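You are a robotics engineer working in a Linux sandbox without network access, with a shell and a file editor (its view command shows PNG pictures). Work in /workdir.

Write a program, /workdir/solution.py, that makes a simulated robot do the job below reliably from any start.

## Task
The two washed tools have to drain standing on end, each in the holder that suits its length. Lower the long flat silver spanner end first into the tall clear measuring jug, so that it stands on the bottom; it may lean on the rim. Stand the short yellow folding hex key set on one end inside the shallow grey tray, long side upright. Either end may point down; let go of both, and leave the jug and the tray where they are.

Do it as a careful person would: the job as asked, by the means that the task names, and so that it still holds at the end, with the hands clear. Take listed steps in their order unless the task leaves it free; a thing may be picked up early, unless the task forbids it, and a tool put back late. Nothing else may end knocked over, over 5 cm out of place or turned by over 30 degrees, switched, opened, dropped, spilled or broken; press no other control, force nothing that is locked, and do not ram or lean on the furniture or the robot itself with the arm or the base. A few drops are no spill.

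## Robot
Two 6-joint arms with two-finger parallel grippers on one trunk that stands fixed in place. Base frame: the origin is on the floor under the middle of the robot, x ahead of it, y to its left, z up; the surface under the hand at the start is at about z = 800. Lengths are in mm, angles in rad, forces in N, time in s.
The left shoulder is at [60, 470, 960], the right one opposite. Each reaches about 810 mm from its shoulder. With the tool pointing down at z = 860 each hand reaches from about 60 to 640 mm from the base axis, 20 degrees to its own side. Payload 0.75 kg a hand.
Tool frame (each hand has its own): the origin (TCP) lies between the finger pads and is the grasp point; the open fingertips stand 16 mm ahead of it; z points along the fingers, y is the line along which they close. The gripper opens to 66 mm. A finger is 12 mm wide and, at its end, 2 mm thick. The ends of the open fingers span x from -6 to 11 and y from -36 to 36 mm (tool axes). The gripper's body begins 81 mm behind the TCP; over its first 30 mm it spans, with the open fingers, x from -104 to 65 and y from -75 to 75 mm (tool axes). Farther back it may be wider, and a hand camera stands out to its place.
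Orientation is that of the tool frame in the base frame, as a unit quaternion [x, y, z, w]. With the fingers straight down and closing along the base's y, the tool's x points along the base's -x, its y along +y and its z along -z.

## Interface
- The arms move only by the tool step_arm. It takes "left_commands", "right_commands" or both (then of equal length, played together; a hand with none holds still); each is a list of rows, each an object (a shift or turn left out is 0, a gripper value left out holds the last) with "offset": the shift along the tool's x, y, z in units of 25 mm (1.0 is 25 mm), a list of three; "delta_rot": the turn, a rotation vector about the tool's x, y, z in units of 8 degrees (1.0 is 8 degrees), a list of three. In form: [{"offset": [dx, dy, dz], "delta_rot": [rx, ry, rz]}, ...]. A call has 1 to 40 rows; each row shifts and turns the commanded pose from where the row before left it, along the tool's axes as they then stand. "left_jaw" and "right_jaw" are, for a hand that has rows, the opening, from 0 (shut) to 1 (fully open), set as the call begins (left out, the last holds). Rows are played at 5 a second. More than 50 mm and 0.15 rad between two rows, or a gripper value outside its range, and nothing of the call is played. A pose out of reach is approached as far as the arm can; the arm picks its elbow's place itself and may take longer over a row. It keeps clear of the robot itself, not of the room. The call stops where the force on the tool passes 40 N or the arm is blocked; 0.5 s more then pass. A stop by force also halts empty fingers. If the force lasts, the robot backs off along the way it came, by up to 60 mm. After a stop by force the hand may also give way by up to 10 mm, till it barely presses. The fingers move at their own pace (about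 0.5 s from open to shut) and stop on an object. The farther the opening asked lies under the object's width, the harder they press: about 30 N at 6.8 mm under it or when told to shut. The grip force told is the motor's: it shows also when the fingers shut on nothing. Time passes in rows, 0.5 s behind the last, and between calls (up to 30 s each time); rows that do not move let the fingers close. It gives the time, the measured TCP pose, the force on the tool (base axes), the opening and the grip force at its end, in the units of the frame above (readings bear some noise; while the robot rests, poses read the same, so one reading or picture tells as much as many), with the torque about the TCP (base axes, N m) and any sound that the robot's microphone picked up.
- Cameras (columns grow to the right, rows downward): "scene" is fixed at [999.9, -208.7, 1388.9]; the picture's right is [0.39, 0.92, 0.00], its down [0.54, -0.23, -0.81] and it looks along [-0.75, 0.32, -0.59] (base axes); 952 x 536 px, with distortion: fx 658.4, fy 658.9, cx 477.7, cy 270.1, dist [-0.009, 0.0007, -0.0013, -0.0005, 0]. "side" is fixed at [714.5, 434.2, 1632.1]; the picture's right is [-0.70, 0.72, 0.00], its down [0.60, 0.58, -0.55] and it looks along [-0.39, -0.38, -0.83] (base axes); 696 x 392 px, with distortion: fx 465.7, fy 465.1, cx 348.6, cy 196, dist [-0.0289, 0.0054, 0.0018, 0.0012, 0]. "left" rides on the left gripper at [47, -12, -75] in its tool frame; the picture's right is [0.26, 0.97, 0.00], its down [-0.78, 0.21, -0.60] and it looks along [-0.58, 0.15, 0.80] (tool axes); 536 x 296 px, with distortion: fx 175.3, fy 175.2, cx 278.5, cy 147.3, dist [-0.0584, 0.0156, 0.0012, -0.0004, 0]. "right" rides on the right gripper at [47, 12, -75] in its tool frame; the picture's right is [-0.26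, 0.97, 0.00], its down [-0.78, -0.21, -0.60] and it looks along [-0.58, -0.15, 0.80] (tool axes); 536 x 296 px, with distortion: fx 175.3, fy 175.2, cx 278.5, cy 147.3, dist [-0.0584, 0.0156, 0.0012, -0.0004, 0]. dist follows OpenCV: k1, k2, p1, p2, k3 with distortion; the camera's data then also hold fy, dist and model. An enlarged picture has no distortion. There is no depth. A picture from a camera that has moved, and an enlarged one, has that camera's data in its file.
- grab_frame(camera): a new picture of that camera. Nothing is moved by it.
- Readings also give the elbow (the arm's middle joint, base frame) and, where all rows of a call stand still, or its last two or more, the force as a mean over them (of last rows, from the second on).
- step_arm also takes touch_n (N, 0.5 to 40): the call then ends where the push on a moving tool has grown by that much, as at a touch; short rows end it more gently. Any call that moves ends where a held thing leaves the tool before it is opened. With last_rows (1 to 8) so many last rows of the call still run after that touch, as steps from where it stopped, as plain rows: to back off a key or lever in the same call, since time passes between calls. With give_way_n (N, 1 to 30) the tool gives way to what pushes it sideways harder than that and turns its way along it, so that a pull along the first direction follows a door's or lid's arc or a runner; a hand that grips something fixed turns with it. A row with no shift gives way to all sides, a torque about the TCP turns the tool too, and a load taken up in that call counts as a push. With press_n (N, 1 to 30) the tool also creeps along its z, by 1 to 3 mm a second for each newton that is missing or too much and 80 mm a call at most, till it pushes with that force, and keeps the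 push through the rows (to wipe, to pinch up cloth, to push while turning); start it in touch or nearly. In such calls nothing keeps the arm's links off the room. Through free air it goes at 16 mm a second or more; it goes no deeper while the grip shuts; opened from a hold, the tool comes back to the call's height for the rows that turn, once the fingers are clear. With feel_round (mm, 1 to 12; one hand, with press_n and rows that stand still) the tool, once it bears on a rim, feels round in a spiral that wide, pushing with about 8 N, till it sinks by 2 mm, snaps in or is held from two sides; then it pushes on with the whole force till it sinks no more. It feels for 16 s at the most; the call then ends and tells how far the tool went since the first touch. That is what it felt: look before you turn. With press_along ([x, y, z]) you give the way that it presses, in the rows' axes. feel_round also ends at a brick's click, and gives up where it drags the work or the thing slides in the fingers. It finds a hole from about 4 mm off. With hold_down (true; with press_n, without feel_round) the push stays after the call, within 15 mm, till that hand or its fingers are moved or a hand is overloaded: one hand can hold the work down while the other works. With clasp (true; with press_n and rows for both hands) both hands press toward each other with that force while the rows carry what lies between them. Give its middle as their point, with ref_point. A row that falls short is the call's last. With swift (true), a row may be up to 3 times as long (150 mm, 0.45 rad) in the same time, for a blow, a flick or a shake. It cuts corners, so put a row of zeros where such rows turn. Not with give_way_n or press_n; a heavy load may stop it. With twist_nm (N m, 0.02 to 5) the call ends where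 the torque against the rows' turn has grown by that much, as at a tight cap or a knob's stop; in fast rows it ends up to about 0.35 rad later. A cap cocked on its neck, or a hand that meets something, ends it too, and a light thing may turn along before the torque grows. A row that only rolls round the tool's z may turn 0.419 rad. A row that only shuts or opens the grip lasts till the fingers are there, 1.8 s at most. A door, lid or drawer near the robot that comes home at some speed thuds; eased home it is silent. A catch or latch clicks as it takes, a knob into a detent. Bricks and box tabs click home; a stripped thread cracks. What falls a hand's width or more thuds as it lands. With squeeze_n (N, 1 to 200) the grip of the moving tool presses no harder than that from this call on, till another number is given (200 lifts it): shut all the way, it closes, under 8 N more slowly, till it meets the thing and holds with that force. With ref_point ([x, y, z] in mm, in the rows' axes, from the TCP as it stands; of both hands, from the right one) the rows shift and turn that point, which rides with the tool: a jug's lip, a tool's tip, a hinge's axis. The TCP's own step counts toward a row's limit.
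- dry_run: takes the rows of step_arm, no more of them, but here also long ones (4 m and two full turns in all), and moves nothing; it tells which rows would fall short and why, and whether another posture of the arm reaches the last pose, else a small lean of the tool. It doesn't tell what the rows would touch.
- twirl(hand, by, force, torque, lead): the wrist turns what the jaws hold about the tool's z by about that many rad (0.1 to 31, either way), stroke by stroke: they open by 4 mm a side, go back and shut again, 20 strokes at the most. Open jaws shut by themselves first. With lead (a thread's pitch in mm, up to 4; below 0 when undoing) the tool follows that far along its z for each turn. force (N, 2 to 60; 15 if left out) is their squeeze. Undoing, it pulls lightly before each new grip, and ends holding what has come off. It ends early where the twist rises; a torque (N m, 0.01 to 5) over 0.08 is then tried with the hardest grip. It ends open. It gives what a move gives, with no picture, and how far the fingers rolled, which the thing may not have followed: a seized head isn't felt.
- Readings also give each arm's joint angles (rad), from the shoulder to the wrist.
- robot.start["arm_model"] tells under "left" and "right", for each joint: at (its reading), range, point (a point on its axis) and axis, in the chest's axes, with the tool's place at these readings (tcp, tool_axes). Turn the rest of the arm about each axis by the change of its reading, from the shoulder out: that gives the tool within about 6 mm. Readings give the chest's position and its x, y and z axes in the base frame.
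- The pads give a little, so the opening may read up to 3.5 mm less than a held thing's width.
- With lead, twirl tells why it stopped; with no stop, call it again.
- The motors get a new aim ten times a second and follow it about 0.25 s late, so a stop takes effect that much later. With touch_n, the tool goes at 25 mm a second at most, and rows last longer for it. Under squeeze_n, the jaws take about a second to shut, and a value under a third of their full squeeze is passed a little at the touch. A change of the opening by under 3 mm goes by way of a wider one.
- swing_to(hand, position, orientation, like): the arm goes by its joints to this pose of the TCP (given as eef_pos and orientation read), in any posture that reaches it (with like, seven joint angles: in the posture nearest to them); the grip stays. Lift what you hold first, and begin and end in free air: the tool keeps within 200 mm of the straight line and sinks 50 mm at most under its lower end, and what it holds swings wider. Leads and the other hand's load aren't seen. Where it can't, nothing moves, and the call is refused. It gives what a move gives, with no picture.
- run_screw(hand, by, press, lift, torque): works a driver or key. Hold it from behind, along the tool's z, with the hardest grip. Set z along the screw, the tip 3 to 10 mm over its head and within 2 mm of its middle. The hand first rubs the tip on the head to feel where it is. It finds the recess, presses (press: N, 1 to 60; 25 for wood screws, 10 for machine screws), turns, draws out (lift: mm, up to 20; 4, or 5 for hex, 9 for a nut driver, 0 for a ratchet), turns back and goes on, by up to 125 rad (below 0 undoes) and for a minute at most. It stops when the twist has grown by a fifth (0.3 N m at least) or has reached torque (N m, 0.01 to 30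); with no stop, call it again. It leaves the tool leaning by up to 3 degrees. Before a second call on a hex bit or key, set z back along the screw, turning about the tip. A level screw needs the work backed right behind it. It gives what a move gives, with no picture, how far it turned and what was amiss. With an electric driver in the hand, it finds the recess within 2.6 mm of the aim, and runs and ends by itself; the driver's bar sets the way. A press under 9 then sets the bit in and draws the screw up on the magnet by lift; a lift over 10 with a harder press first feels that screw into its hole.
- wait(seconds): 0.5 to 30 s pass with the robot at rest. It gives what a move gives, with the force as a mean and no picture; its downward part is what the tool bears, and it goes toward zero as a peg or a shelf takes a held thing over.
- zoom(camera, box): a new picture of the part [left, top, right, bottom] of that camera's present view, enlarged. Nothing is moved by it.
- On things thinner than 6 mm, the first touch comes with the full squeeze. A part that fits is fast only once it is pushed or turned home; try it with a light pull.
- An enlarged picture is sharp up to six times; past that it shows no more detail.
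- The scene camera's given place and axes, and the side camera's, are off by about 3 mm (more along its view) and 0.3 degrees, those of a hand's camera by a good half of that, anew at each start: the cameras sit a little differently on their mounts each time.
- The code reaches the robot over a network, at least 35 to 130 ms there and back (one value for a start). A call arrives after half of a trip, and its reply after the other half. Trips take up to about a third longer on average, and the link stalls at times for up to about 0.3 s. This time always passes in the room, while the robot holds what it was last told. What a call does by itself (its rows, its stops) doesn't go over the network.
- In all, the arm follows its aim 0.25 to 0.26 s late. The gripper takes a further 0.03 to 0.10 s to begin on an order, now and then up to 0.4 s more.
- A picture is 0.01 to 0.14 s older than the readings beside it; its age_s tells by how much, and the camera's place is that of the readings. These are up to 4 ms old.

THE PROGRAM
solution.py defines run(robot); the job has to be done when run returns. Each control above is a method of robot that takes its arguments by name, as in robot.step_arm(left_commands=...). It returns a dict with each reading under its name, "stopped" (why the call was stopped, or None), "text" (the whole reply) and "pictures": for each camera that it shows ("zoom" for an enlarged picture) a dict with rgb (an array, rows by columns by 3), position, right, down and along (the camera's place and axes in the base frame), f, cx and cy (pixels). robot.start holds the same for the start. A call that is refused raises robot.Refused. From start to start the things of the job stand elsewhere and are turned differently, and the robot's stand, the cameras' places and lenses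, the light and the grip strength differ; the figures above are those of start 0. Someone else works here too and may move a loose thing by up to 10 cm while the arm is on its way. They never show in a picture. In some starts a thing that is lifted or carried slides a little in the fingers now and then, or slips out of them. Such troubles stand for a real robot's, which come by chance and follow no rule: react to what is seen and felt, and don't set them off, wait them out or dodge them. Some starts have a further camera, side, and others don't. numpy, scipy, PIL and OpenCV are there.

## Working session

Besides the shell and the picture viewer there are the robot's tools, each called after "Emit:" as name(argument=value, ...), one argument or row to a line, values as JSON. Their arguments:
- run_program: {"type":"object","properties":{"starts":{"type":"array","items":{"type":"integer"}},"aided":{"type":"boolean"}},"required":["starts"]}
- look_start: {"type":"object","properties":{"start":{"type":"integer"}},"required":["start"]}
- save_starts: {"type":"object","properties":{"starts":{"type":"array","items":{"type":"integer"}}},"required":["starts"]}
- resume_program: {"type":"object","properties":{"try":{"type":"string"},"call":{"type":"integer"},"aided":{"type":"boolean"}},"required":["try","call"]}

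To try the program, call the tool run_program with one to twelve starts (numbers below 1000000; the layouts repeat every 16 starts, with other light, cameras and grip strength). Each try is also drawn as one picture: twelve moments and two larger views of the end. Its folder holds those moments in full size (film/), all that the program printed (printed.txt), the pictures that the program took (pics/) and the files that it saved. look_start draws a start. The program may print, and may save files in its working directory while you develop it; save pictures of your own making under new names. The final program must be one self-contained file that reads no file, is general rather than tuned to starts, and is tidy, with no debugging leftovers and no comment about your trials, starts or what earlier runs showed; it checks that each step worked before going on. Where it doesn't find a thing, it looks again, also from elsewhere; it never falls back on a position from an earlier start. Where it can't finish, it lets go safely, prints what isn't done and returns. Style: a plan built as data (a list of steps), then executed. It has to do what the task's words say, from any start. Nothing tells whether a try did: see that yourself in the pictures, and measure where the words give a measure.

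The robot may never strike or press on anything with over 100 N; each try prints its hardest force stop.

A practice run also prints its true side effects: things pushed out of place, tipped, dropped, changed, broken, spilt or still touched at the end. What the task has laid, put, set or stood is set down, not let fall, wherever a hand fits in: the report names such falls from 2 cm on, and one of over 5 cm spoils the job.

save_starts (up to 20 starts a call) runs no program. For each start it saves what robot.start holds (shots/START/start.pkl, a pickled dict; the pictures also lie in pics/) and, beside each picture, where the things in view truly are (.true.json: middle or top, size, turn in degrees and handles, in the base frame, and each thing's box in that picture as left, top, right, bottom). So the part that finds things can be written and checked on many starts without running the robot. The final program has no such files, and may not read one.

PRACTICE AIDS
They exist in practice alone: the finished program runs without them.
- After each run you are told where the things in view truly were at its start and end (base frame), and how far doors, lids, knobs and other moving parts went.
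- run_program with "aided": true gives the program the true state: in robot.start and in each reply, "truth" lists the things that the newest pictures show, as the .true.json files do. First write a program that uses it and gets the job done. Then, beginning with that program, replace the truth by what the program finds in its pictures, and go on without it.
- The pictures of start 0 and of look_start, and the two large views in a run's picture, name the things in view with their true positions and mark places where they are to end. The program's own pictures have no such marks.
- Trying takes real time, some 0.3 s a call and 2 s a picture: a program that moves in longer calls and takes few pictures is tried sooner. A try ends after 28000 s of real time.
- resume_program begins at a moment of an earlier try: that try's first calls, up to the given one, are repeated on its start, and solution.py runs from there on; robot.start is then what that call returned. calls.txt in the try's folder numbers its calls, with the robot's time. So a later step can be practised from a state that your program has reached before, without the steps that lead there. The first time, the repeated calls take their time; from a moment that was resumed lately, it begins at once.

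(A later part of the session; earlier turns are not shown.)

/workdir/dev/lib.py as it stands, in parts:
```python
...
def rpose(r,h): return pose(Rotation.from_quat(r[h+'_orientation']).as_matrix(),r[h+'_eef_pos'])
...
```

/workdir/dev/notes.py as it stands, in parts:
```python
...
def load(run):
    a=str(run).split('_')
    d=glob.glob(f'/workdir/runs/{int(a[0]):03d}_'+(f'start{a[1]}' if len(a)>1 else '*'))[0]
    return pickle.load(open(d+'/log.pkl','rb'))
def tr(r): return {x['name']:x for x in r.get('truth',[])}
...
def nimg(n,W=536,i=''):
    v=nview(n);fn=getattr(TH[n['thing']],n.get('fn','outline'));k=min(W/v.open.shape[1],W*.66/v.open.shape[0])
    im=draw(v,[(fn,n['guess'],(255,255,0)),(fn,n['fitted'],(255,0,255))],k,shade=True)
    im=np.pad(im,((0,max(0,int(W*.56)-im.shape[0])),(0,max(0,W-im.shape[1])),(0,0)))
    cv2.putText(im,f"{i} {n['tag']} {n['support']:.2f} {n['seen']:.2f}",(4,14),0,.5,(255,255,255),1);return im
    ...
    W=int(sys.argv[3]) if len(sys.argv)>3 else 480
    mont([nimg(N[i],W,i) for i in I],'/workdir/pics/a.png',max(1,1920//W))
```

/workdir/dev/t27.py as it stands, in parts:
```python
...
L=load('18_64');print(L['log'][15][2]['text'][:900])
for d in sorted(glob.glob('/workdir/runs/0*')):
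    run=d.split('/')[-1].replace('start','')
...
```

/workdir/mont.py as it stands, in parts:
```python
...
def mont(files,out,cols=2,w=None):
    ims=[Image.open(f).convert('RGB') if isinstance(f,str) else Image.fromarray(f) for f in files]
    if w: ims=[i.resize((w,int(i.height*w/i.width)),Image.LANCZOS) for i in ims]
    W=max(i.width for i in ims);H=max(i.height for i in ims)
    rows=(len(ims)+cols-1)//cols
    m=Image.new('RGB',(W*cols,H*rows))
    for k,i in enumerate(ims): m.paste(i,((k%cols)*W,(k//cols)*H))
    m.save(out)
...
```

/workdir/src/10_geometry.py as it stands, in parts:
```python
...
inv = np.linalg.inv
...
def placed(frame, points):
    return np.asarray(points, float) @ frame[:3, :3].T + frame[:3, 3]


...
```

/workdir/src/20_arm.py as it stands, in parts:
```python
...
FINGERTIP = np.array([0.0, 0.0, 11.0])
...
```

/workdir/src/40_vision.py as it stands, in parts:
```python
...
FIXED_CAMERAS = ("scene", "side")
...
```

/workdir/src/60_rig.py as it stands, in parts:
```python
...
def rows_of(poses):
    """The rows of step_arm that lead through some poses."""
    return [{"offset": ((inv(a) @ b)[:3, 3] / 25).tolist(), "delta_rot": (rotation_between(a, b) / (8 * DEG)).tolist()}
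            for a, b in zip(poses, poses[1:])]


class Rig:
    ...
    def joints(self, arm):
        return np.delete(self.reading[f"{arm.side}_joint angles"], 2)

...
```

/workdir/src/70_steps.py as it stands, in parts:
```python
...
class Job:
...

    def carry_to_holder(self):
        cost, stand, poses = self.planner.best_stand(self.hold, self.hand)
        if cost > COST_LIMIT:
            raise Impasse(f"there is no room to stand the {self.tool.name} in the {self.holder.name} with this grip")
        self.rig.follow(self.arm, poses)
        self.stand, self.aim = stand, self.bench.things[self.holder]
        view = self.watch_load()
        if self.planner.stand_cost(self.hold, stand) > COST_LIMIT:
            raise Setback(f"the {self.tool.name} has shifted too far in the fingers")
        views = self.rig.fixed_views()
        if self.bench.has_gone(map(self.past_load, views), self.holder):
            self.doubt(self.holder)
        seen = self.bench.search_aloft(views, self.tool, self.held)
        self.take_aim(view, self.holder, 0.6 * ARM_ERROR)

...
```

Emit:
run_program(
  starts=[91,82,90,87,85,83,93,89],
  aided=true,
)

```text
start 91: the program ran to its end; ended at 200 s after 115 calls; force stops 1, the hardest at 40 N; side effects: none; picture: runs/019_start91/film.png
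truly, at the start (base frame, mm): spanner middle [513.0, -274.0, 805.0], turned 74.0 degrees; jug top [451.0, -27.0, 804.0], turned 4.0 degrees; hex key set middle [543.0, 246.0, 814.0], turned 44.0 degrees; clip tray top [374.0, 147.0, 804.0], turned -112.0 degrees; hose clips tray middle [374.0, 147.0, 822.0], turned -112.0 degrees; measuring jug middle [466.0, -26.0, 872.0], turned 4.0 degrees; loose bypass pump outlet elbow middle [603.0, 271.0, 851.0], turned to 0.0 degrees (shut 0.0, open -90.0); test front clamp lever middle [645.0, 0.0, 851.0], turned to 42.0 degrees (shut 0.0, open 42.0); test front clamp arm middle [687.0, 0.0, 845.0], turned to 80.0 degrees (shut 0.0, open 80.0); bypass pump middle [665.0, 355.0, 847.0], turned -90.0 degrees
truly, at the end (base frame, mm): spanner middle [459.0, -11.0, 900.0], turned 69.0 degrees; jug top [450.0, -30.0, 804.0], turned 3.0 degrees; hex key set middle [363.0, 148.0, 856.0], turned 3.0 degrees; clip tray top [374.0, 147.0, 804.0], turned -112.0 degrees; hose clips tray middle [374.0, 147.0, 822.0], turned -112.0 degrees
truly, parts that move: loose bypass pump outlet elbow turns from 0 (shut) to -90 (open) degrees: 0 at the start, 0 to 0 on the way, 0 at the end; test front clamp lever turns from 0 (shut) to 42 (open) degrees: 42 at the start, 42 to 42 on the way, 42 at the end; test front clamp arm turns from 0 (shut) to 80 (open) degrees: 80 at the start, 80 to 80 on the way, 80 at the end; loose switch pump outlet elbow turns from 0 (shut) to -90 (open) degrees: 0 at the start, 0 to 0 on the way, 0 at the end; loose switch pump inlet elbow turns from 0 (shut) to -90 (open) degrees: 0 at the start, 0 to 0 on the way, 0 at the end; test rear clamp arm turns from 0 (shut) to 80 (open) degrees: 80 at the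 start, 80 to 80 on the way, 80 at the end; loose bypass pump inlet elbow turns from 0 (shut) to -90 (open) degrees: 0 at the start, 0 to 0 on the way, 0 at the end; test rear clamp lever turns from 0 (shut) to 42 (open) degrees: 42 at the start, 42 to 42 on the way, 42 at the end
call 13 spanner, straddle tool: the spanner seems to have been moved
call 31 spanner, grip tool: stopped in row 1 (right hand): the force on the tool passed its limit at 40 N (the readings are from after the stop); the commanded pose is now the measured one
Done: stand the spanner in the jug.
Done: stand the hex key set in the tray.

start 82: the program ran to its end; ended at 162 s after 99 calls; force stops 0; side effects: none; picture: runs/019_start82/film.png
truly, at the start (base frame, mm): spanner middle [362.0, -323.0, 805.0], turned -140.0 degrees; jug top [362.0, -59.0, 804.0], turned -19.0 degrees; hex key set middle [303.0, 308.0, 814.0], turned 84.0 degrees; clip tray top [307.0, 165.0, 804.0], turned -102.0 degrees; measuring jug middle [376.0, -64.0, 872.0], turned -19.0 degrees; hose clips tray middle [307.0, 165.0, 822.0], turned -102.0 degrees; test front clamp lever middle [545.0, 0.0, 851.0], turned to 42.0 degrees (shut 0.0, open 42.0); test front clamp arm middle [587.0, 0.0, 845.0], turned to 80.0 degrees (shut 0.0, open 80.0); loose bypass pump outlet elbow middle [503.0, 271.0, 851.0], turned to 0.0 degrees (shut 0.0, open -90.0); pressure switch pump middle [564.0, -391.0, 847.0], turned -90.0 degrees; black pump lead middle [642.0, -297.0, 806.0]; red pump lead middle [639.0, -303.0, 806.0]; loose switch pump outlet elbow middle [503.0, -464.0, 851.0], turned to 0.0 degrees (shut 0.0, open -90.0); bypass pump middle [565.0, 355.0, 847.0], turned -90.0 degrees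; long brass hose barb middle [496.0, -493.0, 851.0], turned 90.0 degrees
truly, at the end (base frame, mm): spanner middle [357.0, -42.0, 900.0], turned 104.0 degrees; jug top [363.0, -63.0, 804.0], turned -18.0 degrees; hex key set middle [305.0, 164.0, 856.0], turned 84.0 degrees; clip tray top [307.0, 165.0, 804.0], turned -102.0 degrees; hose clips tray middle [307.0, 165.0, 822.0], turned -102.0 degrees; measuring jug middle [377.0, -67.0, 872.0], turned -18.0 degrees
truly, parts that move: test front clamp lever turns from 0 (shut) to 42 (open) degrees: 42 at the start, 42 to 42 on the way, 42 at the end; test front clamp arm turns from 0 (shut) to 80 (open) degrees: 80 at the start, 80 to 80 on the way, 80 at the end; loose bypass pump outlet elbow turns from 0 (shut) to -90 (open) degrees: 0 at the start, 0 to 0 on the way, 0 at the end; loose switch pump outlet elbow turns from 0 (shut) to -90 (open) degrees: 0 at the start, 0 to 0 on the way, 0 at the end; loose switch pump inlet elbow turns from 0 (shut) to -90 (open) degrees: 0 at the start, 0 to 0 on the way, 0 at the end; test rear clamp arm turns from 0 (shut) to 80 (open) degrees: 80 at the start, 80 to 80 on the way, 80 at the end; loose bypass pump inlet elbow turns from 0 (shut) to -90 (open) degrees: 0 at the start, 0 to 0 on the way, 0 at the end; test rear clamp lever turns from 0 (shut) to 42 (open) degrees: 42 at the start, 42 to 42 on the way, 42 at the end
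call 13 spanner, straddle tool: the spanner seems to have been moved
Done: stand the spanner in the jug.
Done: stand the hex key set in the tray.

start 90: the program ran to its end; ended at 131 s after 84 calls; force stops 0; side effects: none; picture: runs/019_start90/film.png
truly, at the start (base frame, mm): spanner middle [392.0, -195.0, 805.0], turned -10.0 degrees; jug top [561.0, -51.0, 804.0], turned 77.0 degrees; hex key set middle [464.0, 355.0, 814.0], turned 6.0 degrees; clip tray top [589.0, 161.0, 804.0], turned 126.0 degrees; measuring jug middle [564.0, -37.0, 872.0], turned 77.0 degrees; loose bypass pump outlet elbow middle [603.0, 321.0, 851.0], turned to 0.0 degrees (shut 0.0, open -90.0); hose clips tray middle [589.0, 161.0, 822.0], turned 126.0 degrees; test front clamp lever middle [645.0, 50.0, 851.0], turned to 42.0 degrees (shut 0.0, open 42.0); bypass pump middle [665.0, 405.0, 847.0], turned -90.0 degrees
truly, at the end (base frame, mm): spanner middle [576.0, -46.0, 900.0], turned 17.0 degrees; jug top [555.0, -53.0, 804.0], turned 76.0 degrees; hex key set middle [602.0, 172.0, 856.0], turned -131.0 degrees; clip tray top [589.0, 161.0, 804.0], turned 126.0 degrees
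truly, parts that move: loose bypass pump outlet elbow turns from 0 (shut) to -90 (open) degrees: 0 at the start, 0 to 0 on the way, 0 at the end; test front clamp lever turns from 0 (shut) to 42 (open) degrees: 42 at the start, 42 to 42 on the way, 42 at the end; loose switch pump outlet elbow turns from 0 (shut) to -90 (open) degrees: 0 at the start, 0 to 0 on the way, 0 at the end; test front clamp arm turns from 0 (shut) to 80 (open) degrees: 80 at the start, 80 to 80 on the way, 80 at the end; test rear clamp arm turns from 0 (shut) to 80 (open) degrees: 80 at the start, 80 to 80 on the way, 80 at the end; test rear clamp lever turns from 0 (shut) to 42 (open) degrees: 42 at the start, 42 to 42 on the way, 42 at the end; loose bypass pump inlet elbow turns from 0 (shut) to -90 (open) degrees: 0 at the start, 0 to 0 on the way, 0 at the end
Done: stand the spanner in the jug.
Done: stand the hex key set in the tray.

start 87: the program ran to its end; ended at 122 s after 84 calls; force stops 0; side effects: none; picture: runs/019_start87/film.png
truly, at the start (base frame, mm): spanner middle [326.0, -226.0, 805.0], turned 35.0 degrees; jug top [478.0, -19.0, 804.0], turned 156.0 degrees; hex key set middle [433.0, 368.0, 814.0], turned 165.0 degrees; clip tray top [525.0, 170.0, 804.0], turned 71.0 degrees; measuring jug middle [465.0, -13.0, 872.0], turned 156.0 degrees; test front clamp lever middle [595.0, 50.0, 851.0], turned to 42.0 degrees (shut 0.0, open 42.0); hose clips tray middle [525.0, 170.0, 822.0], turned 71.0 degrees; loose bypass pump outlet elbow middle [553.0, 321.0, 851.0], turned to 0.0 degrees (shut 0.0, open -90.0); test front clamp arm middle [637.0, 50.0, 845.0], turned to 80.0 degrees (shut 0.0, open 80.0); bypass pump middle [615.0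, 405.0, 847.0], turned -90.0 degrees; loose bypass pump inlet elbow middle [677.0, 321.0, 851.0], turned to 0.0 degrees (shut 0.0, open -90.0); pressure switch pump middle [614.0, -341.0, 847.0], turned -90.0 degrees; black pump lead middle [692.0, -247.0, 806.0]; red pump lead middle [689.0, -253.0, 806.0]; loose switch pump outlet elbow middle [553.0, -414.0, 851.0], turned to 0.0 degrees (shut 0.0, open -90.0)
truly, at the end (base frame, mm): spanner middle [477.0, 2.0, 899.0], turned -99.0 degrees; jug top [477.0, -18.0, 804.0], turned 159.0 degrees; hex key set middle [527.0, 163.0, 856.0], turned -106.0 degrees; clip tray top [525.0, 170.0, 804.0], turned 71.0 degrees
truly, parts that move: test front clamp lever turns from 0 (shut) to 42 (open) degrees: 42 at the start, 42 to 42 on the way, 42 at the end; loose bypass pump outlet elbow turns from 0 (shut) to -90 (open) degrees: 0 at the start, 0 to 0 on the way, 0 at the end; test front clamp arm turns from 0 (shut) to 80 (open) degrees: 80 at the start, 80 to 80 on the way, 80 at the end; loose bypass pump inlet elbow turns from 0 (shut) to -90 (open) degrees: 0 at the start, 0 to 0 on the way, 0 at the end; loose switch pump outlet elbow turns from 0 (shut) to -90 (open) degrees: 0 at the start, 0 to 0 on the way, 0 at the end; loose switch pump inlet elbow turns from 0 (shut) to -90 (open) degrees: 0 at the start, 0 to 0 on the way, 0 at the end; test rear clamp arm turns from 0 (shut) to 80 (open) degrees: 80 at the start, 80 to 80 on the way, 80 at the end; test rear clamp lever turns from 0 (shut) to 42 (open) degrees: 42 at the start, 42 to 42 on the way, 42 at the end
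Done: stand the spanner in the jug.
Done: stand the hex key set in the tray.

start 85: the program ran to its end; ended at 201 s after 118 calls; force stops 0; side effects: none; picture: runs/019_start85/film.png
truly, at the start (base frame, mm): spanner middle [338.0, -180.0, 805.0], turned 107.0 degrees; jug top [490.0, 160.0, 804.0], turned 61.0 degrees; hex key set middle [398.0, 349.0, 814.0], turned -95.0 degrees; clip tray top [331.0, 197.0, 804.0], turned 179.0 degrees; measuring jug middle [497.0, 173.0, 872.0], turned 61.0 degrees; loose bypass pump outlet elbow middle [553.0, 371.0, 851.0], turned to 0.0 degrees (shut 0.0, open -90.0); hose clips tray middle [331.0, 197.0, 822.0], turned 179.0 degrees; test front clamp lever middle [595.0, 100.0, 851.0], turned to 42.0 degrees (shut 0.0, open 42.0); bypass pump middle [615.0, 455.0, 847.0], turned -90.0 degrees; test front clamp arm middle [637.0, 100.0, 845.0], turned to 80.0 degrees (shut 0.0, open 80.0); loose bypass pump inlet elbow middle [677.0, 371.0, 851.0], turned to 0.0 degrees (shut 0.0, open -90.0); red pump lead middle [377.0, 721.0, 806.0]; pressure switch pump middle [614.0, -291.0, 847.0], turned -90.0 degrees; bay five pump connector middle [490.0, 699.0, 807.0], turned -13.0 degrees; black pump lead middle [383.0, 725.0, 806.0]; red pump lead middle [689.0, 532.0, 806.0]
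truly, at the end (base frame, mm): spanner middle [507.0, 163.0, 900.0], turned -2.0 degrees; jug top [486.0, 161.0, 804.0], turned 62.0 degrees; hex key set middle [337.0, 197.0, 856.0], turned 176.0 degrees; clip tray top [331.0, 197.0, 804.0], turned 179.0 degrees; red pump lead middle [377.0, 721.0, 806.0]; black pump lead middle [383.0, 725.0, 806.0]; bay five front clamp lever middle [310.0, 861.0, 857.0], turned to -0.0 degrees (shut 0.0, open 42.0); bay five pump connector middle [490.0, 699.0, 807.0], turned -13.0 degrees; bay five front clamp arm middle [338.0, 861.0, 824.0], turned to 0.0 degrees (shut 0.0, open 80.0); pressure switch pump middle [392.0, 892.0, 847.0], turned 90.0 degrees; bay five rear clamp lever middle [474.0, 861.0, 857.0], turned to -0.0 degrees (shut 0.0, open 42.0); loose bypass pump outlet elbow middle [553.0, 371.0, 851.0], turned to 0.0 degrees (shut 0.0, open -90.0); bypass pump middle [615.0, 455.0, 847.0], turned -90.0 degrees
truly, parts that move: loose bypass pump outlet elbow turns from 0 (shut) to -90 (open) degrees: 0 at the start, 0 to 0 on the way, 0 at the end; test front clamp lever turns from 0 (shut) to 42 (open) degrees: 42 at the start, 42 to 42 on the way, 42 at the end; test front clamp arm turns from 0 (shut) to 80 (open) degrees: 80 at the start, 80 to 80 on the way, 80 at the end; loose bypass pump inlet elbow turns from 0 (shut) to -90 (open) degrees: 0 at the start, 0 to 0 on the way, 0 at the end; bay five front clamp arm turns from 0 (shut) to 80 (open) degrees: 0 at the start, 0 to 0 on the way, 0 at the end; bay five rear clamp lever turns from 0 (shut) to 42 (open) degrees: -0 at the start, -0 to -0 on the way, -0 at the end; bay five rear clamp arm turns from 0 (shut) to 80 (open) degrees: 0 at the start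, 0 to 0 on the way, 0 at the end; loose switch pump outlet elbow turns from 0 (shut) to -90 (open) degrees: 0 at the start, 0 to 0 on the way, 0 at the end
call 54 hex key set, straddle tool: the hex key set seems to have been moved
call 72 hex key set, lift tool: stopped in row 7 (left hand): the held thing left the tool; the commanded pose is now the measured one
Done: stand the spanner in the jug.
Done: stand the hex key set in the tray.

start 83: the program ran to its end; ended at 135 s after 88 calls; force stops 0; side effects: none; picture: runs/019_start83/film.png
truly, at the start (base frame, mm): spanner middle [349.0, -171.0, 805.0], turned 3.0 degrees; jug top [396.0, -32.0, 804.0], turned -178.0 degrees; hex key set middle [494.0, 260.0, 814.0], turned 0.0 degrees; clip tray top [492.0, 136.0, 804.0], turned -93.0 degrees; measuring jug middle [381.0, -32.0, 872.0], turned -178.0 degrees; test front clamp lever middle [595.0, 50.0, 851.0], turned to 42.0 degrees (shut 0.0, open 42.0); hose clips tray middle [492.0, 136.0, 822.0], turned -93.0 degrees; test front clamp arm middle [637.0, 50.0, 845.0], turned to 80.0 degrees (shut 0.0, open 80.0); loose bypass pump outlet elbow middle [553.0, 321.0, 851.0], turned to 0.0 degrees (shut 0.0, open -90.0); pressure switch pump middle [614.0, -341.0, 847.0], turned -90.0 degrees; loose switch pump outlet elbow middle [553.0, -414.0, 851.0], turned to 0.0 degrees (shut 0.0, open -90.0); long brass hose barb middle [546.0, -443.0, 851.0], turned 90.0 degrees; red pump lead middle [689.0, -253.0, 806.0]; black pump lead middle [692.0, -247.0, 806.0]
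truly, at the end (base frame, mm): spanner middle [405.0, -15.0, 899.0], turned -122.0 degrees; jug top [395.0, -33.0, 804.0], turned -178.0 degrees; hex key set middle [490.0, 128.0, 856.0], turned 80.0 degrees; clip tray top [492.0, 136.0, 804.0], turned -93.0 degrees
truly, parts that move: test front clamp lever turns from 0 (shut) to 42 (open) degrees: 42 at the start, 42 to 42 on the way, 42 at the end; test front clamp arm turns from 0 (shut) to 80 (open) degrees: 80 at the start, 80 to 80 on the way, 80 at the end; loose bypass pump outlet elbow turns from 0 (shut) to -90 (open) degrees: 0 at the start, 0 to 0 on the way, 0 at the end; loose switch pump outlet elbow turns from 0 (shut) to -90 (open) degrees: 0 at the start, 0 to 0 on the way, 0 at the end; loose switch pump inlet elbow turns from 0 (shut) to -90 (open) degrees: 0 at the start, 0 to 0 on the way, 0 at the end; test rear clamp arm turns from 0 (shut) to 80 (open) degrees: 80 at the start, 80 to 80 on the way, 80 at the end; test rear clamp lever turns from 0 (shut) to 42 (open) degrees: 42 at the start, 42 to 42 on the way, 42 at the end; loose bypass pump inlet elbow turns from 0 (shut) to -90 (open) degrees: 0 at the start, 0 to 0 on the way, 0 at the end
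Done: stand the spanner in the jug.
Done: stand the hex key set in the tray.

start 93: the program ran to its end; ended at 160 s after 106 calls; force stops 1, the hardest at 40 N; side effects: none; picture: runs/019_start93/film.png
truly, at the start (base frame, mm): spanner middle [354.0, -133.0, 805.0], turned -110.0 degrees; jug top [510.0, -13.0, 804.0], turned 4.0 degrees; hex key set middle [480.0, 209.0, 814.0], turned -168.0 degrees; clip tray top [334.0, 123.0, 804.0], turned 179.0 degrees; hose clips tray middle [334.0, 123.0, 822.0], turned 179.0 degrees; measuring jug middle [525.0, -12.0, 872.0], turned 4.0 degrees; loose bypass pump outlet elbow middle [553.0, 321.0, 851.0], turned to 0.0 degrees (shut 0.0, open -90.0); test front clamp lever middle [595.0, 50.0, 851.0], turned to 42.0 degrees (shut 0.0, open 42.0); test front clamp arm middle [637.0, 50.0, 845.0], turned to 80.0 degrees (shut 0.0, open 80.0); bypass pump middle [615.0, 405.0, 847.0], turned -90.0 degrees; loose bypass pump inlet elbow middle [677.0, 321.0, 851.0], turned to 0.0 degrees (shut 0.0, open -90.0)
truly, at the end (base frame, mm): spanner middle [522.0, 2.0, 900.0], turned 52.0 degrees; jug top [509.0, -15.0, 804.0], turned 5.0 degrees; hex key set middle [336.0, 122.0, 856.0], turned 35.0 degrees; clip tray top [334.0, 123.0, 804.0], turned 179.0 degrees; hose clips tray middle [334.0, 123.0, 822.0], turned 179.0 degrees
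truly, parts that move: loose bypass pump outlet elbow turns from 0 (shut) to -90 (open) degrees: 0 at the start, 0 to 0 on the way, 0 at the end; test front clamp lever turns from 0 (shut) to 42 (open) degrees: 42 at the start, 42 to 42 on the way, 42 at the end; test front clamp arm turns from 0 (shut) to 80 (open) degrees: 80 at the start, 80 to 80 on the way, 80 at the end; loose bypass pump inlet elbow turns from 0 (shut) to -90 (open) degrees: 0 at the start, 0 to 0 on the way, 0 at the end; loose switch pump outlet elbow turns from 0 (shut) to -90 (open) degrees: 0 at the start, 0 to 0 on the way, 0 at the end; loose switch pump inlet elbow turns from 0 (shut) to -90 (open) degrees: 0 at the start, 0 to 0 on the way, 0 at the end; test rear clamp arm turns from 0 (shut) to 80 (open) degrees: 80 at the start, 80 to 80 on the way, 80 at the end; test rear clamp lever turns from 0 (shut) to 42 (open) degrees: 42 at the start, 42 to 42 on the way, 42 at the end
call 18 spanner, grip tool: stopped in row 1 (right hand): the force on the tool passed its limit at 40 N (the readings are from after the stop); the commanded pose is now the measured one
Done: stand the spanner in the jug.
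Done: stand the hex key set in the tray.

start 89: the program ran to its end; ended at 139 s after 94 calls; force stops 0; side effects: none; picture: runs/019_start89/film.png
truly, at the start (base frame, mm): spanner middle [376.0, -183.0, 805.0], turned 60.0 degrees; jug top [316.0, 9.0, 804.0], turned 2.0 degrees; hex key set middle [287.0, 370.0, 814.0], turned 73.0 degrees; clip tray top [494.0, 228.0, 804.0], turned 87.0 degrees; measuring jug middle [331.0, 9.0, 872.0], turned 2.0 degrees; test front clamp lever middle [545.0, 100.0, 851.0], turned to 42.0 degrees (shut 0.0, open 42.0); test front clamp arm middle [587.0, 100.0, 845.0], turned to 80.0 degrees (shut 0.0, open 80.0); loose bypass pump outlet elbow middle [503.0, 371.0, 851.0], turned to 0.0 degrees (shut 0.0, open -90.0); hose clips tray middle [494.0, 228.0, 822.0], turned 87.0 degrees; pressure switch pump middle [564.0, -291.0, 847.0], turned -90.0 degrees; bypass pump middle [565.0, 455.0, 847.0], turned -90.0 degrees; loose bypass pump inlet elbow middle [627.0, 371.0, 851.0], turned to 0.0 degrees (shut 0.0, open -90.0); black pump lead middle [642.0, -197.0, 806.0]; red pump lead middle [639.0, -203.0, 806.0]; loose switch pump outlet elbow middle [503.0, -364.0, 851.0], turned to 0.0 degrees (shut 0.0, open -90.0); test rear clamp arm middle [733.0, 100.0, 845.0], turned to 80.0 degrees (shut 0.0, open 80.0)
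truly, at the end (base frame, mm): spanner middle [315.0, 29.0, 899.0], turned -91.0 degrees; jug top [316.0, 8.0, 804.0], turned 2.0 degrees; hex key set middle [502.0, 221.0, 856.0], turned 106.0 degrees; clip tray top [494.0, 228.0, 804.0], turned 87.0 degrees; measuring jug middle [330.0, 8.0, 872.0], turned 2.0 degrees
truly, parts that move: test front clamp lever turns from 0 (shut) to 42 (open) degrees: 42 at the start, 42 to 42 on the way, 42 at the end; test front clamp arm turns from 0 (shut) to 80 (open) degrees: 80 at the start, 80 to 80 on the way, 80 at the end; loose bypass pump outlet elbow turns from 0 (shut) to -90 (open) degrees: 0 at the start, 0 to 0 on the way, 0 at the end; loose bypass pump inlet elbow turns from 0 (shut) to -90 (open) degrees: 0 at the start, 0 to 0 on the way, 0 at the end; loose switch pump outlet elbow turns from 0 (shut) to -90 (open) degrees: 0 at the start, 0 to 0 on the way, 0 at the end; test rear clamp arm turns from 0 (shut) to 80 (open) degrees: 80 at the start, 80 to 80 on the way, 80 at the end; loose switch pump inlet elbow turns from 0 (shut) to -90 (open) degrees: 0 at the start, 0 to 0 on the way, 0 at the end; test rear clamp lever turns from 0 (shut) to 42 (open) degrees: 42 at the start, 42 to 42 on the way, 42 at the end
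call 63 hex key set, carry to holder: the tray seems to have been moved
Done: stand the spanner in the jug.
Done: stand the hex key set in the tray.
```

```bash
cd /workdir/dev; cat > t28.py <<'EOF'
from notes import *
for d in sorted(glob.glob('/workdir/runs/0*')):
    run=d.split('/')[-1].replace('start','')
    if int(run[:3])<int(sys.argv[1]): continue
    L=load(run)
    for ti,t in enumerate(L['trace']):
        if t['step']=='spa:grip_tool':
            p=L['trace'][ti-1];s,grip,up=p['hold']
            calls=[(k,r) for n,k,r in L['log'][p['first']:t['last']] if n=='step_arm']
            H=rpose(calls[-2][1],s);miss=(placed(H,FINGERTIP)-placed(p['aim']@grip,FINGERTIP))@p['aim'][:3,:3]
            rel=inv(p['aim']@grip)@H
            print(run,s[0],' '.join(f"{'P' if 'press_n' in k else 'J' if s+'_jaw' in k else 'm'}{r[s+'_eef_pos'][2]:.0f}/{r[s+'_force'][2]:.0f}" for k,r in calls[2:]),'miss',miss.round(0),'rot',np.degrees(Rotation.from_matrix(rel[:3,:3]).as_rotvec()).round(0),'Fmean',np.round(calls[-1][1].get(s+'_mean force',0)),'q5',round(calls[-1][1][s+'_joint angles'][5],2),t.get('setback','')[:10])
EOF
python3 t28.py 16
```

```text
016_26 r m821/-5 P820/6 J820/4 miss [1. 0. 2.] rot [ 0.  0. -0.] Fmean [12.  5.  5.] q5 1.45 
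016_31 r m825/-3 P822/1 P820/11 P820/9 J820/9 miss [ 5. -4.  2.] rot [-1.  2.  0.] Fmean [1. 4. 8.] q5 1.39 
016_32 r m820/10 P820/9 J819/6 miss [1. 4. 4.] rot [ 0. -0.  0.] Fmean [ -8. -10.   8.] q5 0.49 
016_33 r m826/6 P819/14 P819/9 J819/9 miss [4. 2. 1.] rot [-0. -0.  1.] Fmean [-0.  3.  8.] q5 0.56 
016_36 r m815/-4 P813/4 P811/13 J811/15 miss [7. 3. 2.] rot [ 1.  1. -0.] Fmean [ 1. -4. 15.] q5 1.22 
016_37 l m823/4 P820/12 P820/9 J820/9 miss [-1.  0.  2.] rot [-0. -0.  0.] Fmean [-1.  7.  9.] q5 0.64 
016_38 r m832/6 P821/10 P821/12 J821/10 miss [ 3.  5. -0.] rot [-0. -0.  0.] Fmean [-0.  1. 10.] q5 0.61 
016_39 r m820/16 P820/16 J819/7 miss [-0.  2.  3.] rot [-0.  0. -1.] Fmean [-10.  -4.   9.] q5 0.39 
016_40 r m822/5 P818/12 P818/9 J818/11 miss [ 0. -1. -0.] rot [0. 0. 0.] Fmean [-0. -2. 11.] q5 0.97 
016_45 r m820/13 P820/10 J820/8 miss [-1. -0.  5.] rot [ 0. -0.  0.] Fmean [-4. -5.  9.] q5 0.32 
017_50 r m821/7 P818/10 P818/5 J818/2 miss [-3. -1.  3.] rot [-0. -0. -0.] Fmean [-2.  0.  3.] q5 0.38 
017_53 r m817/-4 P816/10 J816/6 miss [ 1. -3.  5.] rot [-1.  0.  1.] Fmean [3. 7. 7.] q5 1.24 
017_53 l m824/5 P820/12 P820/8 J820/9 miss [-3. -3.  4.] rot [-0. -1. -0.] Fmean [ 4. -4.  8.] q5 0.61 
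017_55 r m825/8 P819/19 P820/12 J819/10 miss [3. 4. 0.] rot [-0. -0. -1.] Fmean [-0.  0.  9.] q5 0.44 
017_56 r m822/6 P819/12 P819/9 J819/9 miss [ 1. -1.  3.] rot [-0.  0.  0.] Fmean [-3. -2.  8.] q5 1.05 
017_61 r m823/7 P820/12 P820/10 J820/7 miss [-2. -0.  2.] rot [-0.  0. -0.] Fmean [-5. -4.  9.] q5 0.32 
017_62 r m822/4 P819/17 P819/9 J819/7 miss [-1. -1.  1.] rot [-0.  0. -0.] Fmean [-6. -5.  8.] q5 0.41 
017_63 l m825/5 P825/8 J825/7 miss [-1. -1.  5.] rot [-0. -0. -0.] Fmean [-5. 14.  7.] q5 0.67 
018_64 r m819/11 P819/11 J819/-1 miss [-0.  1.  5.] rot [ 0. -0.  0.] Fmean [ -9. -10.  11.] q5 0.49 stopped in
018_64 r m817/6 P817/9 J817/6 miss [1. 2. 3.] rot [0. 0. 0.] Fmean [-8. -9.  8.] q5 0.55 
018_65 r m821/8 P821/9 J821/8 miss [2. 1. 5.] rot [-0.  0.  0.] Fmean [-7. -7.  8.] q5 0.54 
018_67 r m820/6 P819/8 J819/7 miss [0. 1. 4.] rot [-0.  0.  1.] Fmean [-4. -8.  7.] q5 0.49 
018_68 r m819/6 P819/11 J819/9 miss [3. 5. 5.] rot [-0. -0.  1.] Fmean [-2.  1.  9.] q5 0.64 
018_70 r m825/6 m821/9 P821/11 J821/11 miss [-0.  2.  5.] rot [-0.  0.  1.] Fmean [-2.  2. 10.] q5 0.61 
018_70 r m826/6 P820/14 P820/9 J821/7 miss [3. 3. 5.] rot [-0. -0.  0.] Fmean [-2.  0.  8.] q5 0.6 
018_71 r m821/5 P819/10 P819/10 J819/2 miss [-0.  2.  3.] rot [-0.  1. -1.] Fmean [-7. -6.  4.] q5 0.46 
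018_73 r m820/5 P819/14 J818/8 miss [2. 0. 2.] rot [ 0. -0. -1.] Fmean [-3. -1.  8.] q5 0.53 
018_74 r m818/6 P818/9 J818/5 miss [-1. -1.  4.] rot [0. 1. 0.] Fmean [-9. -8.  6.] q5 0.56 
018_75 r m821/6 P817/17 P817/8 J816/10 miss [ 1. -5.  1.] rot [ 1. -0. -0.] Fmean [-2. -1.  9.] q5 0.82 
018_75 r m820/-4 P819/8 J819/-0 miss [-0. -2.  2.] rot [-1.  1.  1.] Fmean [4. 2. 2.] q5 1.43 
018_76 r m821/5 P819/10 P819/11 J819/8 miss [-1.  1.  2.] rot [ 0.  0. -0.] Fmean [-8. -6.  9.] q5 0.56 
019_82 r m822/6 P820/12 P820/13 J820/12 miss [-0. -0.  2.] rot [-0.  0. -0.] Fmean [-10.  -0.  13.] q5 0.42 
019_83 r m822/6 P820/13 P820/12 J819/8 miss [-0.  2.  2.] rot [-0.  0.  1.] Fmean [-6. -9.  8.] q5 0.6 
019_85 l m822/6 P820/12 P820/10 J820/9 miss [-1. -1.  6.] rot [-0. -1.  1.] Fmean [ 3. -5.  9.] q5 0.61 
019_87 r m827/6 P819/9 P819/8 J819/8 miss [ 2.  3. -1.] rot [-1.  0. -0.] Fmean [0. 3. 7.] q5 0.47 
019_89 r m822/4 P819/11 P819/9 J818/5 miss [1. 1. 2.] rot [ 0. -0. -0.] Fmean [-4. -2.  5.] q5 0.51 
019_90 r m820/-4 P820/8 J820/6 miss [1. 2. 3.] rot [0. 0. 0.] Fmean [12.  4.  7.] q5 1.44 
019_91 r m818/5 P817/10 J817/-0 miss [-2. -1.  3.] rot [ 0.  0. -0.] Fmean [-15.  -7.  14.] q5 0.57 stopped in
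019_91 r m822/-1 P820/4 P818/13 J818/12 miss [ 4. -3.  2.] rot [-1.  2.  1.] Fmean [-0.  1. 13.] q5 1.25 
019_93 r m822/7 P820/9 P820/10 J820/0 miss [-4.  1.  5.] rot [ 0. -1. -0.] Fmean [-8. -6. 10.] q5 0.32 stopped in
019_93 r m821/7 P820/11 J820/9 miss [-3. -0.  5.] rot [-0. -0. -0.] Fmean [ 0. -2.  7.] q5 0.3 
```

```bash
cd /workdir/dev; cat > t29.py <<'EOF'
from notes import *
# held tool as the fixed cameras see it, against the truth
I=[]
for d in sorted(glob.glob('/workdir/runs/0*')):
    run=d.split('/')[-1].replace('start','')
    if int(run[:3])<int(sys.argv[1]): continue
    L=load(run)
    for t in L['trace']:
        if t['step'].endswith('carry_to_holder'):
            name='hex key set' if t['step'][:3]=='hex' else 'spanner'; hn,tn=('tray','clip tray') if name[0]=='h' else ('jug','jug')
            x=[tr(q[2])[name] for q in L['log'][t['first']:t['last']] if name in tr(q[2])]
            h=[tr(q[2])[tn] for q in L['log'][:t['last']] if tn in tr(q[2])]
            N=[n for n in L['notes'] if t['first']<n['call']<=t['last'] and n['thing']==name and n['camera'] in FIXED_CAMERAS]
            if not x or not N: print(run,name[:3],'none',t.get('setback'));continue
            c=np.array(x[-1]['centre']);perr=np.r_[t['things'][hn][:2,3]-np.array(h[-1]['top'])[:2],0]
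            el=lambda T: round(np.degrees(np.arcsin(abs(T[2,0])))-(90-abs(90-x[-1].get('tilt',0))))
            print(run,name[:3],'read',(N[0]['guess'][:3,3]-c-perr).round().astype(int),el(N[0]['guess']),*[f"| {n['camera'][:2]} {(n['fitted'][:3,3]-c-perr).round().astype(int)} {el(n['fitted'])} {n['support']:.2f}/{n['seen']:.2f}" for n in N],t.get('setback',''))
            if name[:3]==sys.argv[2]: I+=[nimg(n,380,run) for n in N]
mont(I[:25],'/workdir/pics/a.png',5)
EOF
python3 t29.py 19 hex
```

```text
019_82 spa read [ 4 -6  4] 3 | sc [ 5 -2 10] 1 0.82/0.58 
019_82 hex read [ 2 -7 -5] -1 | sc [-1  1 -2] 0 0.94/0.74 | si [ -2  -7 -13] 0 0.87/0.72 
019_83 spa read [-13   3  -9] 3 | sc [-14   0 -11] -1 0.94/0.82 | si [-10   5  -4] 0 0.91/0.55 
019_83 hex read [7 4 4] -3 | sc [0 0 0] -3 0.94/0.87 | si [ -4 -12  14] -4 0.78/0.94 
019_85 spa read [  7 -10   3] 3 | sc [ 5 -7  0] 3 1.00/0.08 
019_85 hex read [-11  -4 -10] 0 | sc [ 3 -2 -5] -5 0.97/0.66 | si [-10  -9  -9] 0 0.49/0.15 
019_87 spa read [ 0 -6 11] 3 | sc [0 4 3] 4 0.91/0.69 
019_87 hex read [-2 -1  9] -2 | sc [-1  0 -1] -4 0.85/0.79 | si [-8 -3 -1] -4 0.90/0.85 
019_89 spa read [11 -5  4] 1 | sc [2 0 8] 3 0.81/0.53 
019_89 hex read [29  7 13] 0 | sc [ 5 -8 13] -1 0.85/1.00 | si [20  5 22] -1 0.85/0.78 the tray seems to have been moved
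019_89 hex read [30  4 17] 3 | sc [ 6 -9 18] 2 0.69/1.00 | si [16  1  5] 0 0.88/0.82 
019_90 spa read [ 5 -1 -4] -1 | sc [ 5 -7 10] -3 0.87/0.80 
019_90 hex read [-11  -4  -7] 3 | sc [0 0 1] 0 0.92/0.79 | si [1 8 1] 1 0.91/0.85 
019_91 spa read [ 1  2 -3] -2 | si [-2  0 -4] -1 1.00/0.81 
019_91 hex read [12  2 18] 5 | sc [ 9  4 16] 6 0.55/0.24 | si [ 3 -4  5] 1 0.81/0.85 
019_93 spa read [ 5 -1 -4] -2 | sc [ 2 -2  3] -3 0.81/0.93 | si [ 3 -8  0] -3 0.83/0.93 
019_93 hex read [ -9  -2 -10] 1 | sc [ 3 -1  2] 3 0.83/0.76 | si [  4 -10 -12] 1 0.46/0.29 
```

View /workdir/pics/a.png

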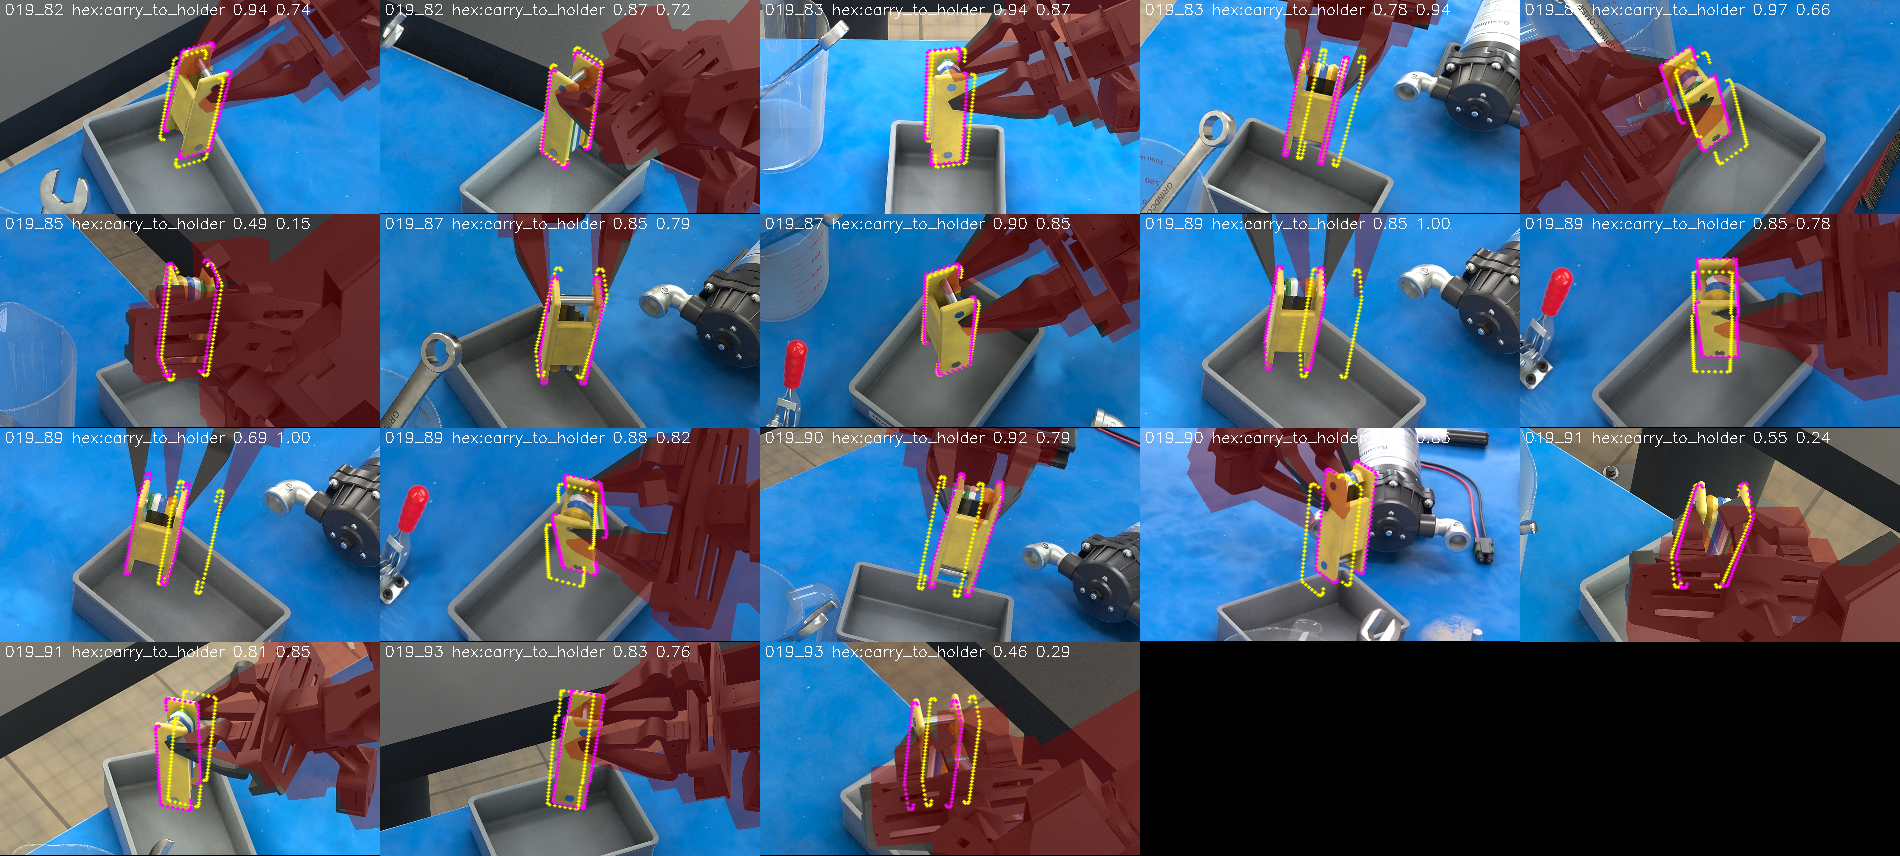

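```bash
cd /workdir; sed -n 14,20p runs/019_start93/calls.txt | cut -c1-200; cat > solution.py <<'EOF'
def run(robot):
    r = robot.step_arm(right_commands=[{}], right_jaw=0)
    print(r['time'], r['stopped'], r['right_force'], r['right_mean force'], r['right_finger_gap'], r['right_finger_force'])
EOF
```

```text
14 26.6 s step_arm
15 28.2 s step_arm
16 29.8 s step_arm
17 29.9 s grab_frame
18 30.8 s step_arm
19 32.4 s wait
20 33.4 s step_arm
```

Emit:
resume_program(
  try="019_start93",
  call=17,
  aided=true,
)

```text
start 93: the program ran to its end; ended at 31 s after 1 calls; force stops 1, the hardest at 40 N; side effects: none; picture: runs/020_start93/film.png
truly, at the start (base frame, mm): spanner middle [354.0, -133.0, 805.0], turned -110.0 degrees; jug top [510.0, -13.0, 804.0], turned 4.0 degrees; hex key set middle [480.0, 209.0, 814.0], turned -168.0 degrees; clip tray top [334.0, 123.0, 804.0], turned 179.0 degrees; hose clips tray middle [334.0, 123.0, 822.0], turned 179.0 degrees; measuring jug middle [525.0, -12.0, 872.0], turned 4.0 degrees; loose bypass pump outlet elbow middle [553.0, 321.0, 851.0], turned to 0.0 degrees (shut 0.0, open -90.0); test front clamp lever middle [595.0, 50.0, 851.0], turned to 42.0 degrees (shut 0.0, open 42.0); test front clamp arm middle [637.0, 50.0, 845.0], turned to 80.0 degrees (shut 0.0, open 80.0); bypass pump middle [615.0, 405.0, 847.0], turned -90.0 degrees; loose bypass pump inlet elbow middle [677.0, 321.0, 851.0], turned to 0.0 degrees (shut 0.0, open -90.0)
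truly, at the end (base frame, mm): spanner middle [349.0, -130.0, 805.0], turned -111.0 degrees; jug top [510.0, -13.0, 804.0], turned 4.0 degrees; hex key set middle [480.0, 209.0, 814.0], turned -168.0 degrees; clip tray top [334.0, 123.0, 804.0], turned 179.0 degrees; measuring jug middle [525.0, -12.0, 872.0], turned 4.0 degrees; hose clips tray middle [334.0, 123.0, 822.0], turned 179.0 degrees; pressure switch pump middle [614.0, -341.0, 847.0], turned -90.0 degrees; test front clamp lever middle [595.0, 50.0, 851.0], turned to 42.0 degrees (shut 0.0, open 42.0); loose switch pump outlet elbow middle [553.0, -414.0, 851.0], turned to 0.0 degrees (shut 0.0, open -90.0); red pump lead middle [689.0, -253.0, 806.0]; test front clamp arm middle [637.0, 50.0, 845.0], turned to 80.0 degrees (shut 0.0, open 80.0); black pump lead middle [692.0, -247.0, 806.0]; loose switch pump inlet elbow middle [677.0, -414.0, 851.0], turned to 0.0 degrees (shut 0.0, open -90.0); loose switch pump connector middle [723.0, -377.0, 807.0], turned -86.0 degrees
truly, parts that move: loose bypass pump outlet elbow turns from 0 (shut) to -90 (open) degrees: 0 at the start, 0 to 0 on the way, 0 at the end; test front clamp lever turns from 0 (shut) to 42 (open) degrees: 42 at the start, 42 to 42 on the way, 42 at the end; test front clamp arm turns from 0 (shut) to 80 (open) degrees: 80 at the start, 80 to 80 on the way, 80 at the end; loose bypass pump inlet elbow turns from 0 (shut) to -90 (open) degrees: 0 at the start, 0 to 0 on the way, 0 at the end; loose switch pump outlet elbow turns from 0 (shut) to -90 (open) degrees: 0 at the start, 0 to 0 on the way, 0 at the end; loose switch pump inlet elbow turns from 0 (shut) to -90 (open) degrees: 0 at the start, 0 to 0 on the way, 0 at the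 end
30.7 stopped in row 1 (right hand): the force on the tool passed its limit at 40 N (the readings are from after the stop); the commanded pose is now the measured one [1.9, 2.1, 1.0] [-8.61, -6.72, 12.33] 19.2 32.9
```

```bash
cd /workdir; cat > solution.py <<'EOF'
def run(robot):
    r = robot.step_arm(right_commands=[{}], right_jaw=0, squeeze_n=60)
    print(r['time'], r['stopped'], r['right_force'], r['right_mean force'], r['right_finger_gap'], r['right_finger_force'])
    r = robot.step_arm(right_commands=[{}]*3)
    print(r['time'], r['stopped'], r['right_force'], r['right_mean force'], r['right_finger_gap'], r['right_finger_force'])
EOF
```

```text
(no output)
```

Emit:
resume_program(
  try="019_start93",
  call=17,
  aided=true,
)

```text
start 93: the program ran to its end; ended at 32 s after 2 calls; force stops 1, the hardest at 40 N; side effects: none; picture: runs/021_start93/film.png
truly, at the start (base frame, mm): spanner middle [354.0, -133.0, 805.0], turned -110.0 degrees; jug top [510.0, -13.0, 804.0], turned 4.0 degrees; hex key set middle [480.0, 209.0, 814.0], turned -168.0 degrees; clip tray top [334.0, 123.0, 804.0], turned 179.0 degrees; hose clips tray middle [334.0, 123.0, 822.0], turned 179.0 degrees; measuring jug middle [525.0, -12.0, 872.0], turned 4.0 degrees; loose bypass pump outlet elbow middle [553.0, 321.0, 851.0], turned to 0.0 degrees (shut 0.0, open -90.0); test front clamp lever middle [595.0, 50.0, 851.0], turned to 42.0 degrees (shut 0.0, open 42.0); test front clamp arm middle [637.0, 50.0, 845.0], turned to 80.0 degrees (shut 0.0, open 80.0); bypass pump middle [615.0, 405.0, 847.0], turned -90.0 degrees; loose bypass pump inlet elbow middle [677.0, 321.0, 851.0], turned to 0.0 degrees (shut 0.0, open -90.0)
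truly, at the end (base frame, mm): spanner middle [350.0, -130.0, 805.0], turned -111.0 degrees; jug top [510.0, -13.0, 804.0], turned 4.0 degrees; hex key set middle [480.0, 209.0, 814.0], turned -168.0 degrees; clip tray top [334.0, 123.0, 804.0], turned 179.0 degrees; measuring jug middle [525.0, -12.0, 872.0], turned 4.0 degrees; hose clips tray middle [334.0, 123.0, 822.0], turned 179.0 degrees; pressure switch pump middle [614.0, -341.0, 847.0], turned -90.0 degrees; test front clamp lever middle [595.0, 50.0, 851.0], turned to 42.0 degrees (shut 0.0, open 42.0); loose switch pump outlet elbow middle [553.0, -414.0, 851.0], turned to 0.0 degrees (shut 0.0, open -90.0); red pump lead middle [689.0, -253.0, 806.0]; test front clamp arm middle [637.0, 50.0, 845.0], turned to 80.0 degrees (shut 0.0, open 80.0); black pump lead middle [692.0, -247.0, 806.0]; loose switch pump inlet elbow middle [677.0, -414.0, 851.0], turned to 0.0 degrees (shut 0.0, open -90.0); loose switch pump connector middle [723.0, -377.0, 807.0], turned -86.0 degrees
truly, parts that move: loose bypass pump outlet elbow turns from 0 (shut) to -90 (open) degrees: 0 at the start, 0 to 0 on the way, 0 at the end; test front clamp lever turns from 0 (shut) to 42 (open) degrees: 42 at the start, 42 to 42 on the way, 42 at the end; test front clamp arm turns from 0 (shut) to 80 (open) degrees: 80 at the start, 80 to 80 on the way, 80 at the end; loose bypass pump inlet elbow turns from 0 (shut) to -90 (open) degrees: 0 at the start, 0 to 0 on the way, 0 at the end; loose switch pump outlet elbow turns from 0 (shut) to -90 (open) degrees: 0 at the start, 0 to 0 on the way, 0 at the end; loose switch pump inlet elbow turns from 0 (shut) to -90 (open) degrees: 0 at the start, 0 to 0 on the way, 0 at the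 end
30.7 stopped in row 1 (right hand): the force on the tool passed its limit at 40 N (the readings are from after the stop); the commanded pose is now the measured one [1.9, 2.8, 0.4] [-9.03, -7.12, 12.38] 19.2 32.9
31.9 None [3.2, 1.3, -0.5] [3.63, 1.79, 0.06] 19.9 0.0
```

```bash
cd /workdir; cat > solution.py <<'EOF'
def run(robot):
    for k in (dict(right_jaw=0, squeeze_n=7), dict(right_jaw=0, squeeze_n=200), {}):
        r = robot.step_arm(right_commands=[{}], **k)
        print(r['time'], r['stopped'], r['right_force'], r.get('right_mean force'), r['right_finger_gap'], r['right_finger_force'], r['right_eef_pos'])
EOF
```

```text
(no output)
```

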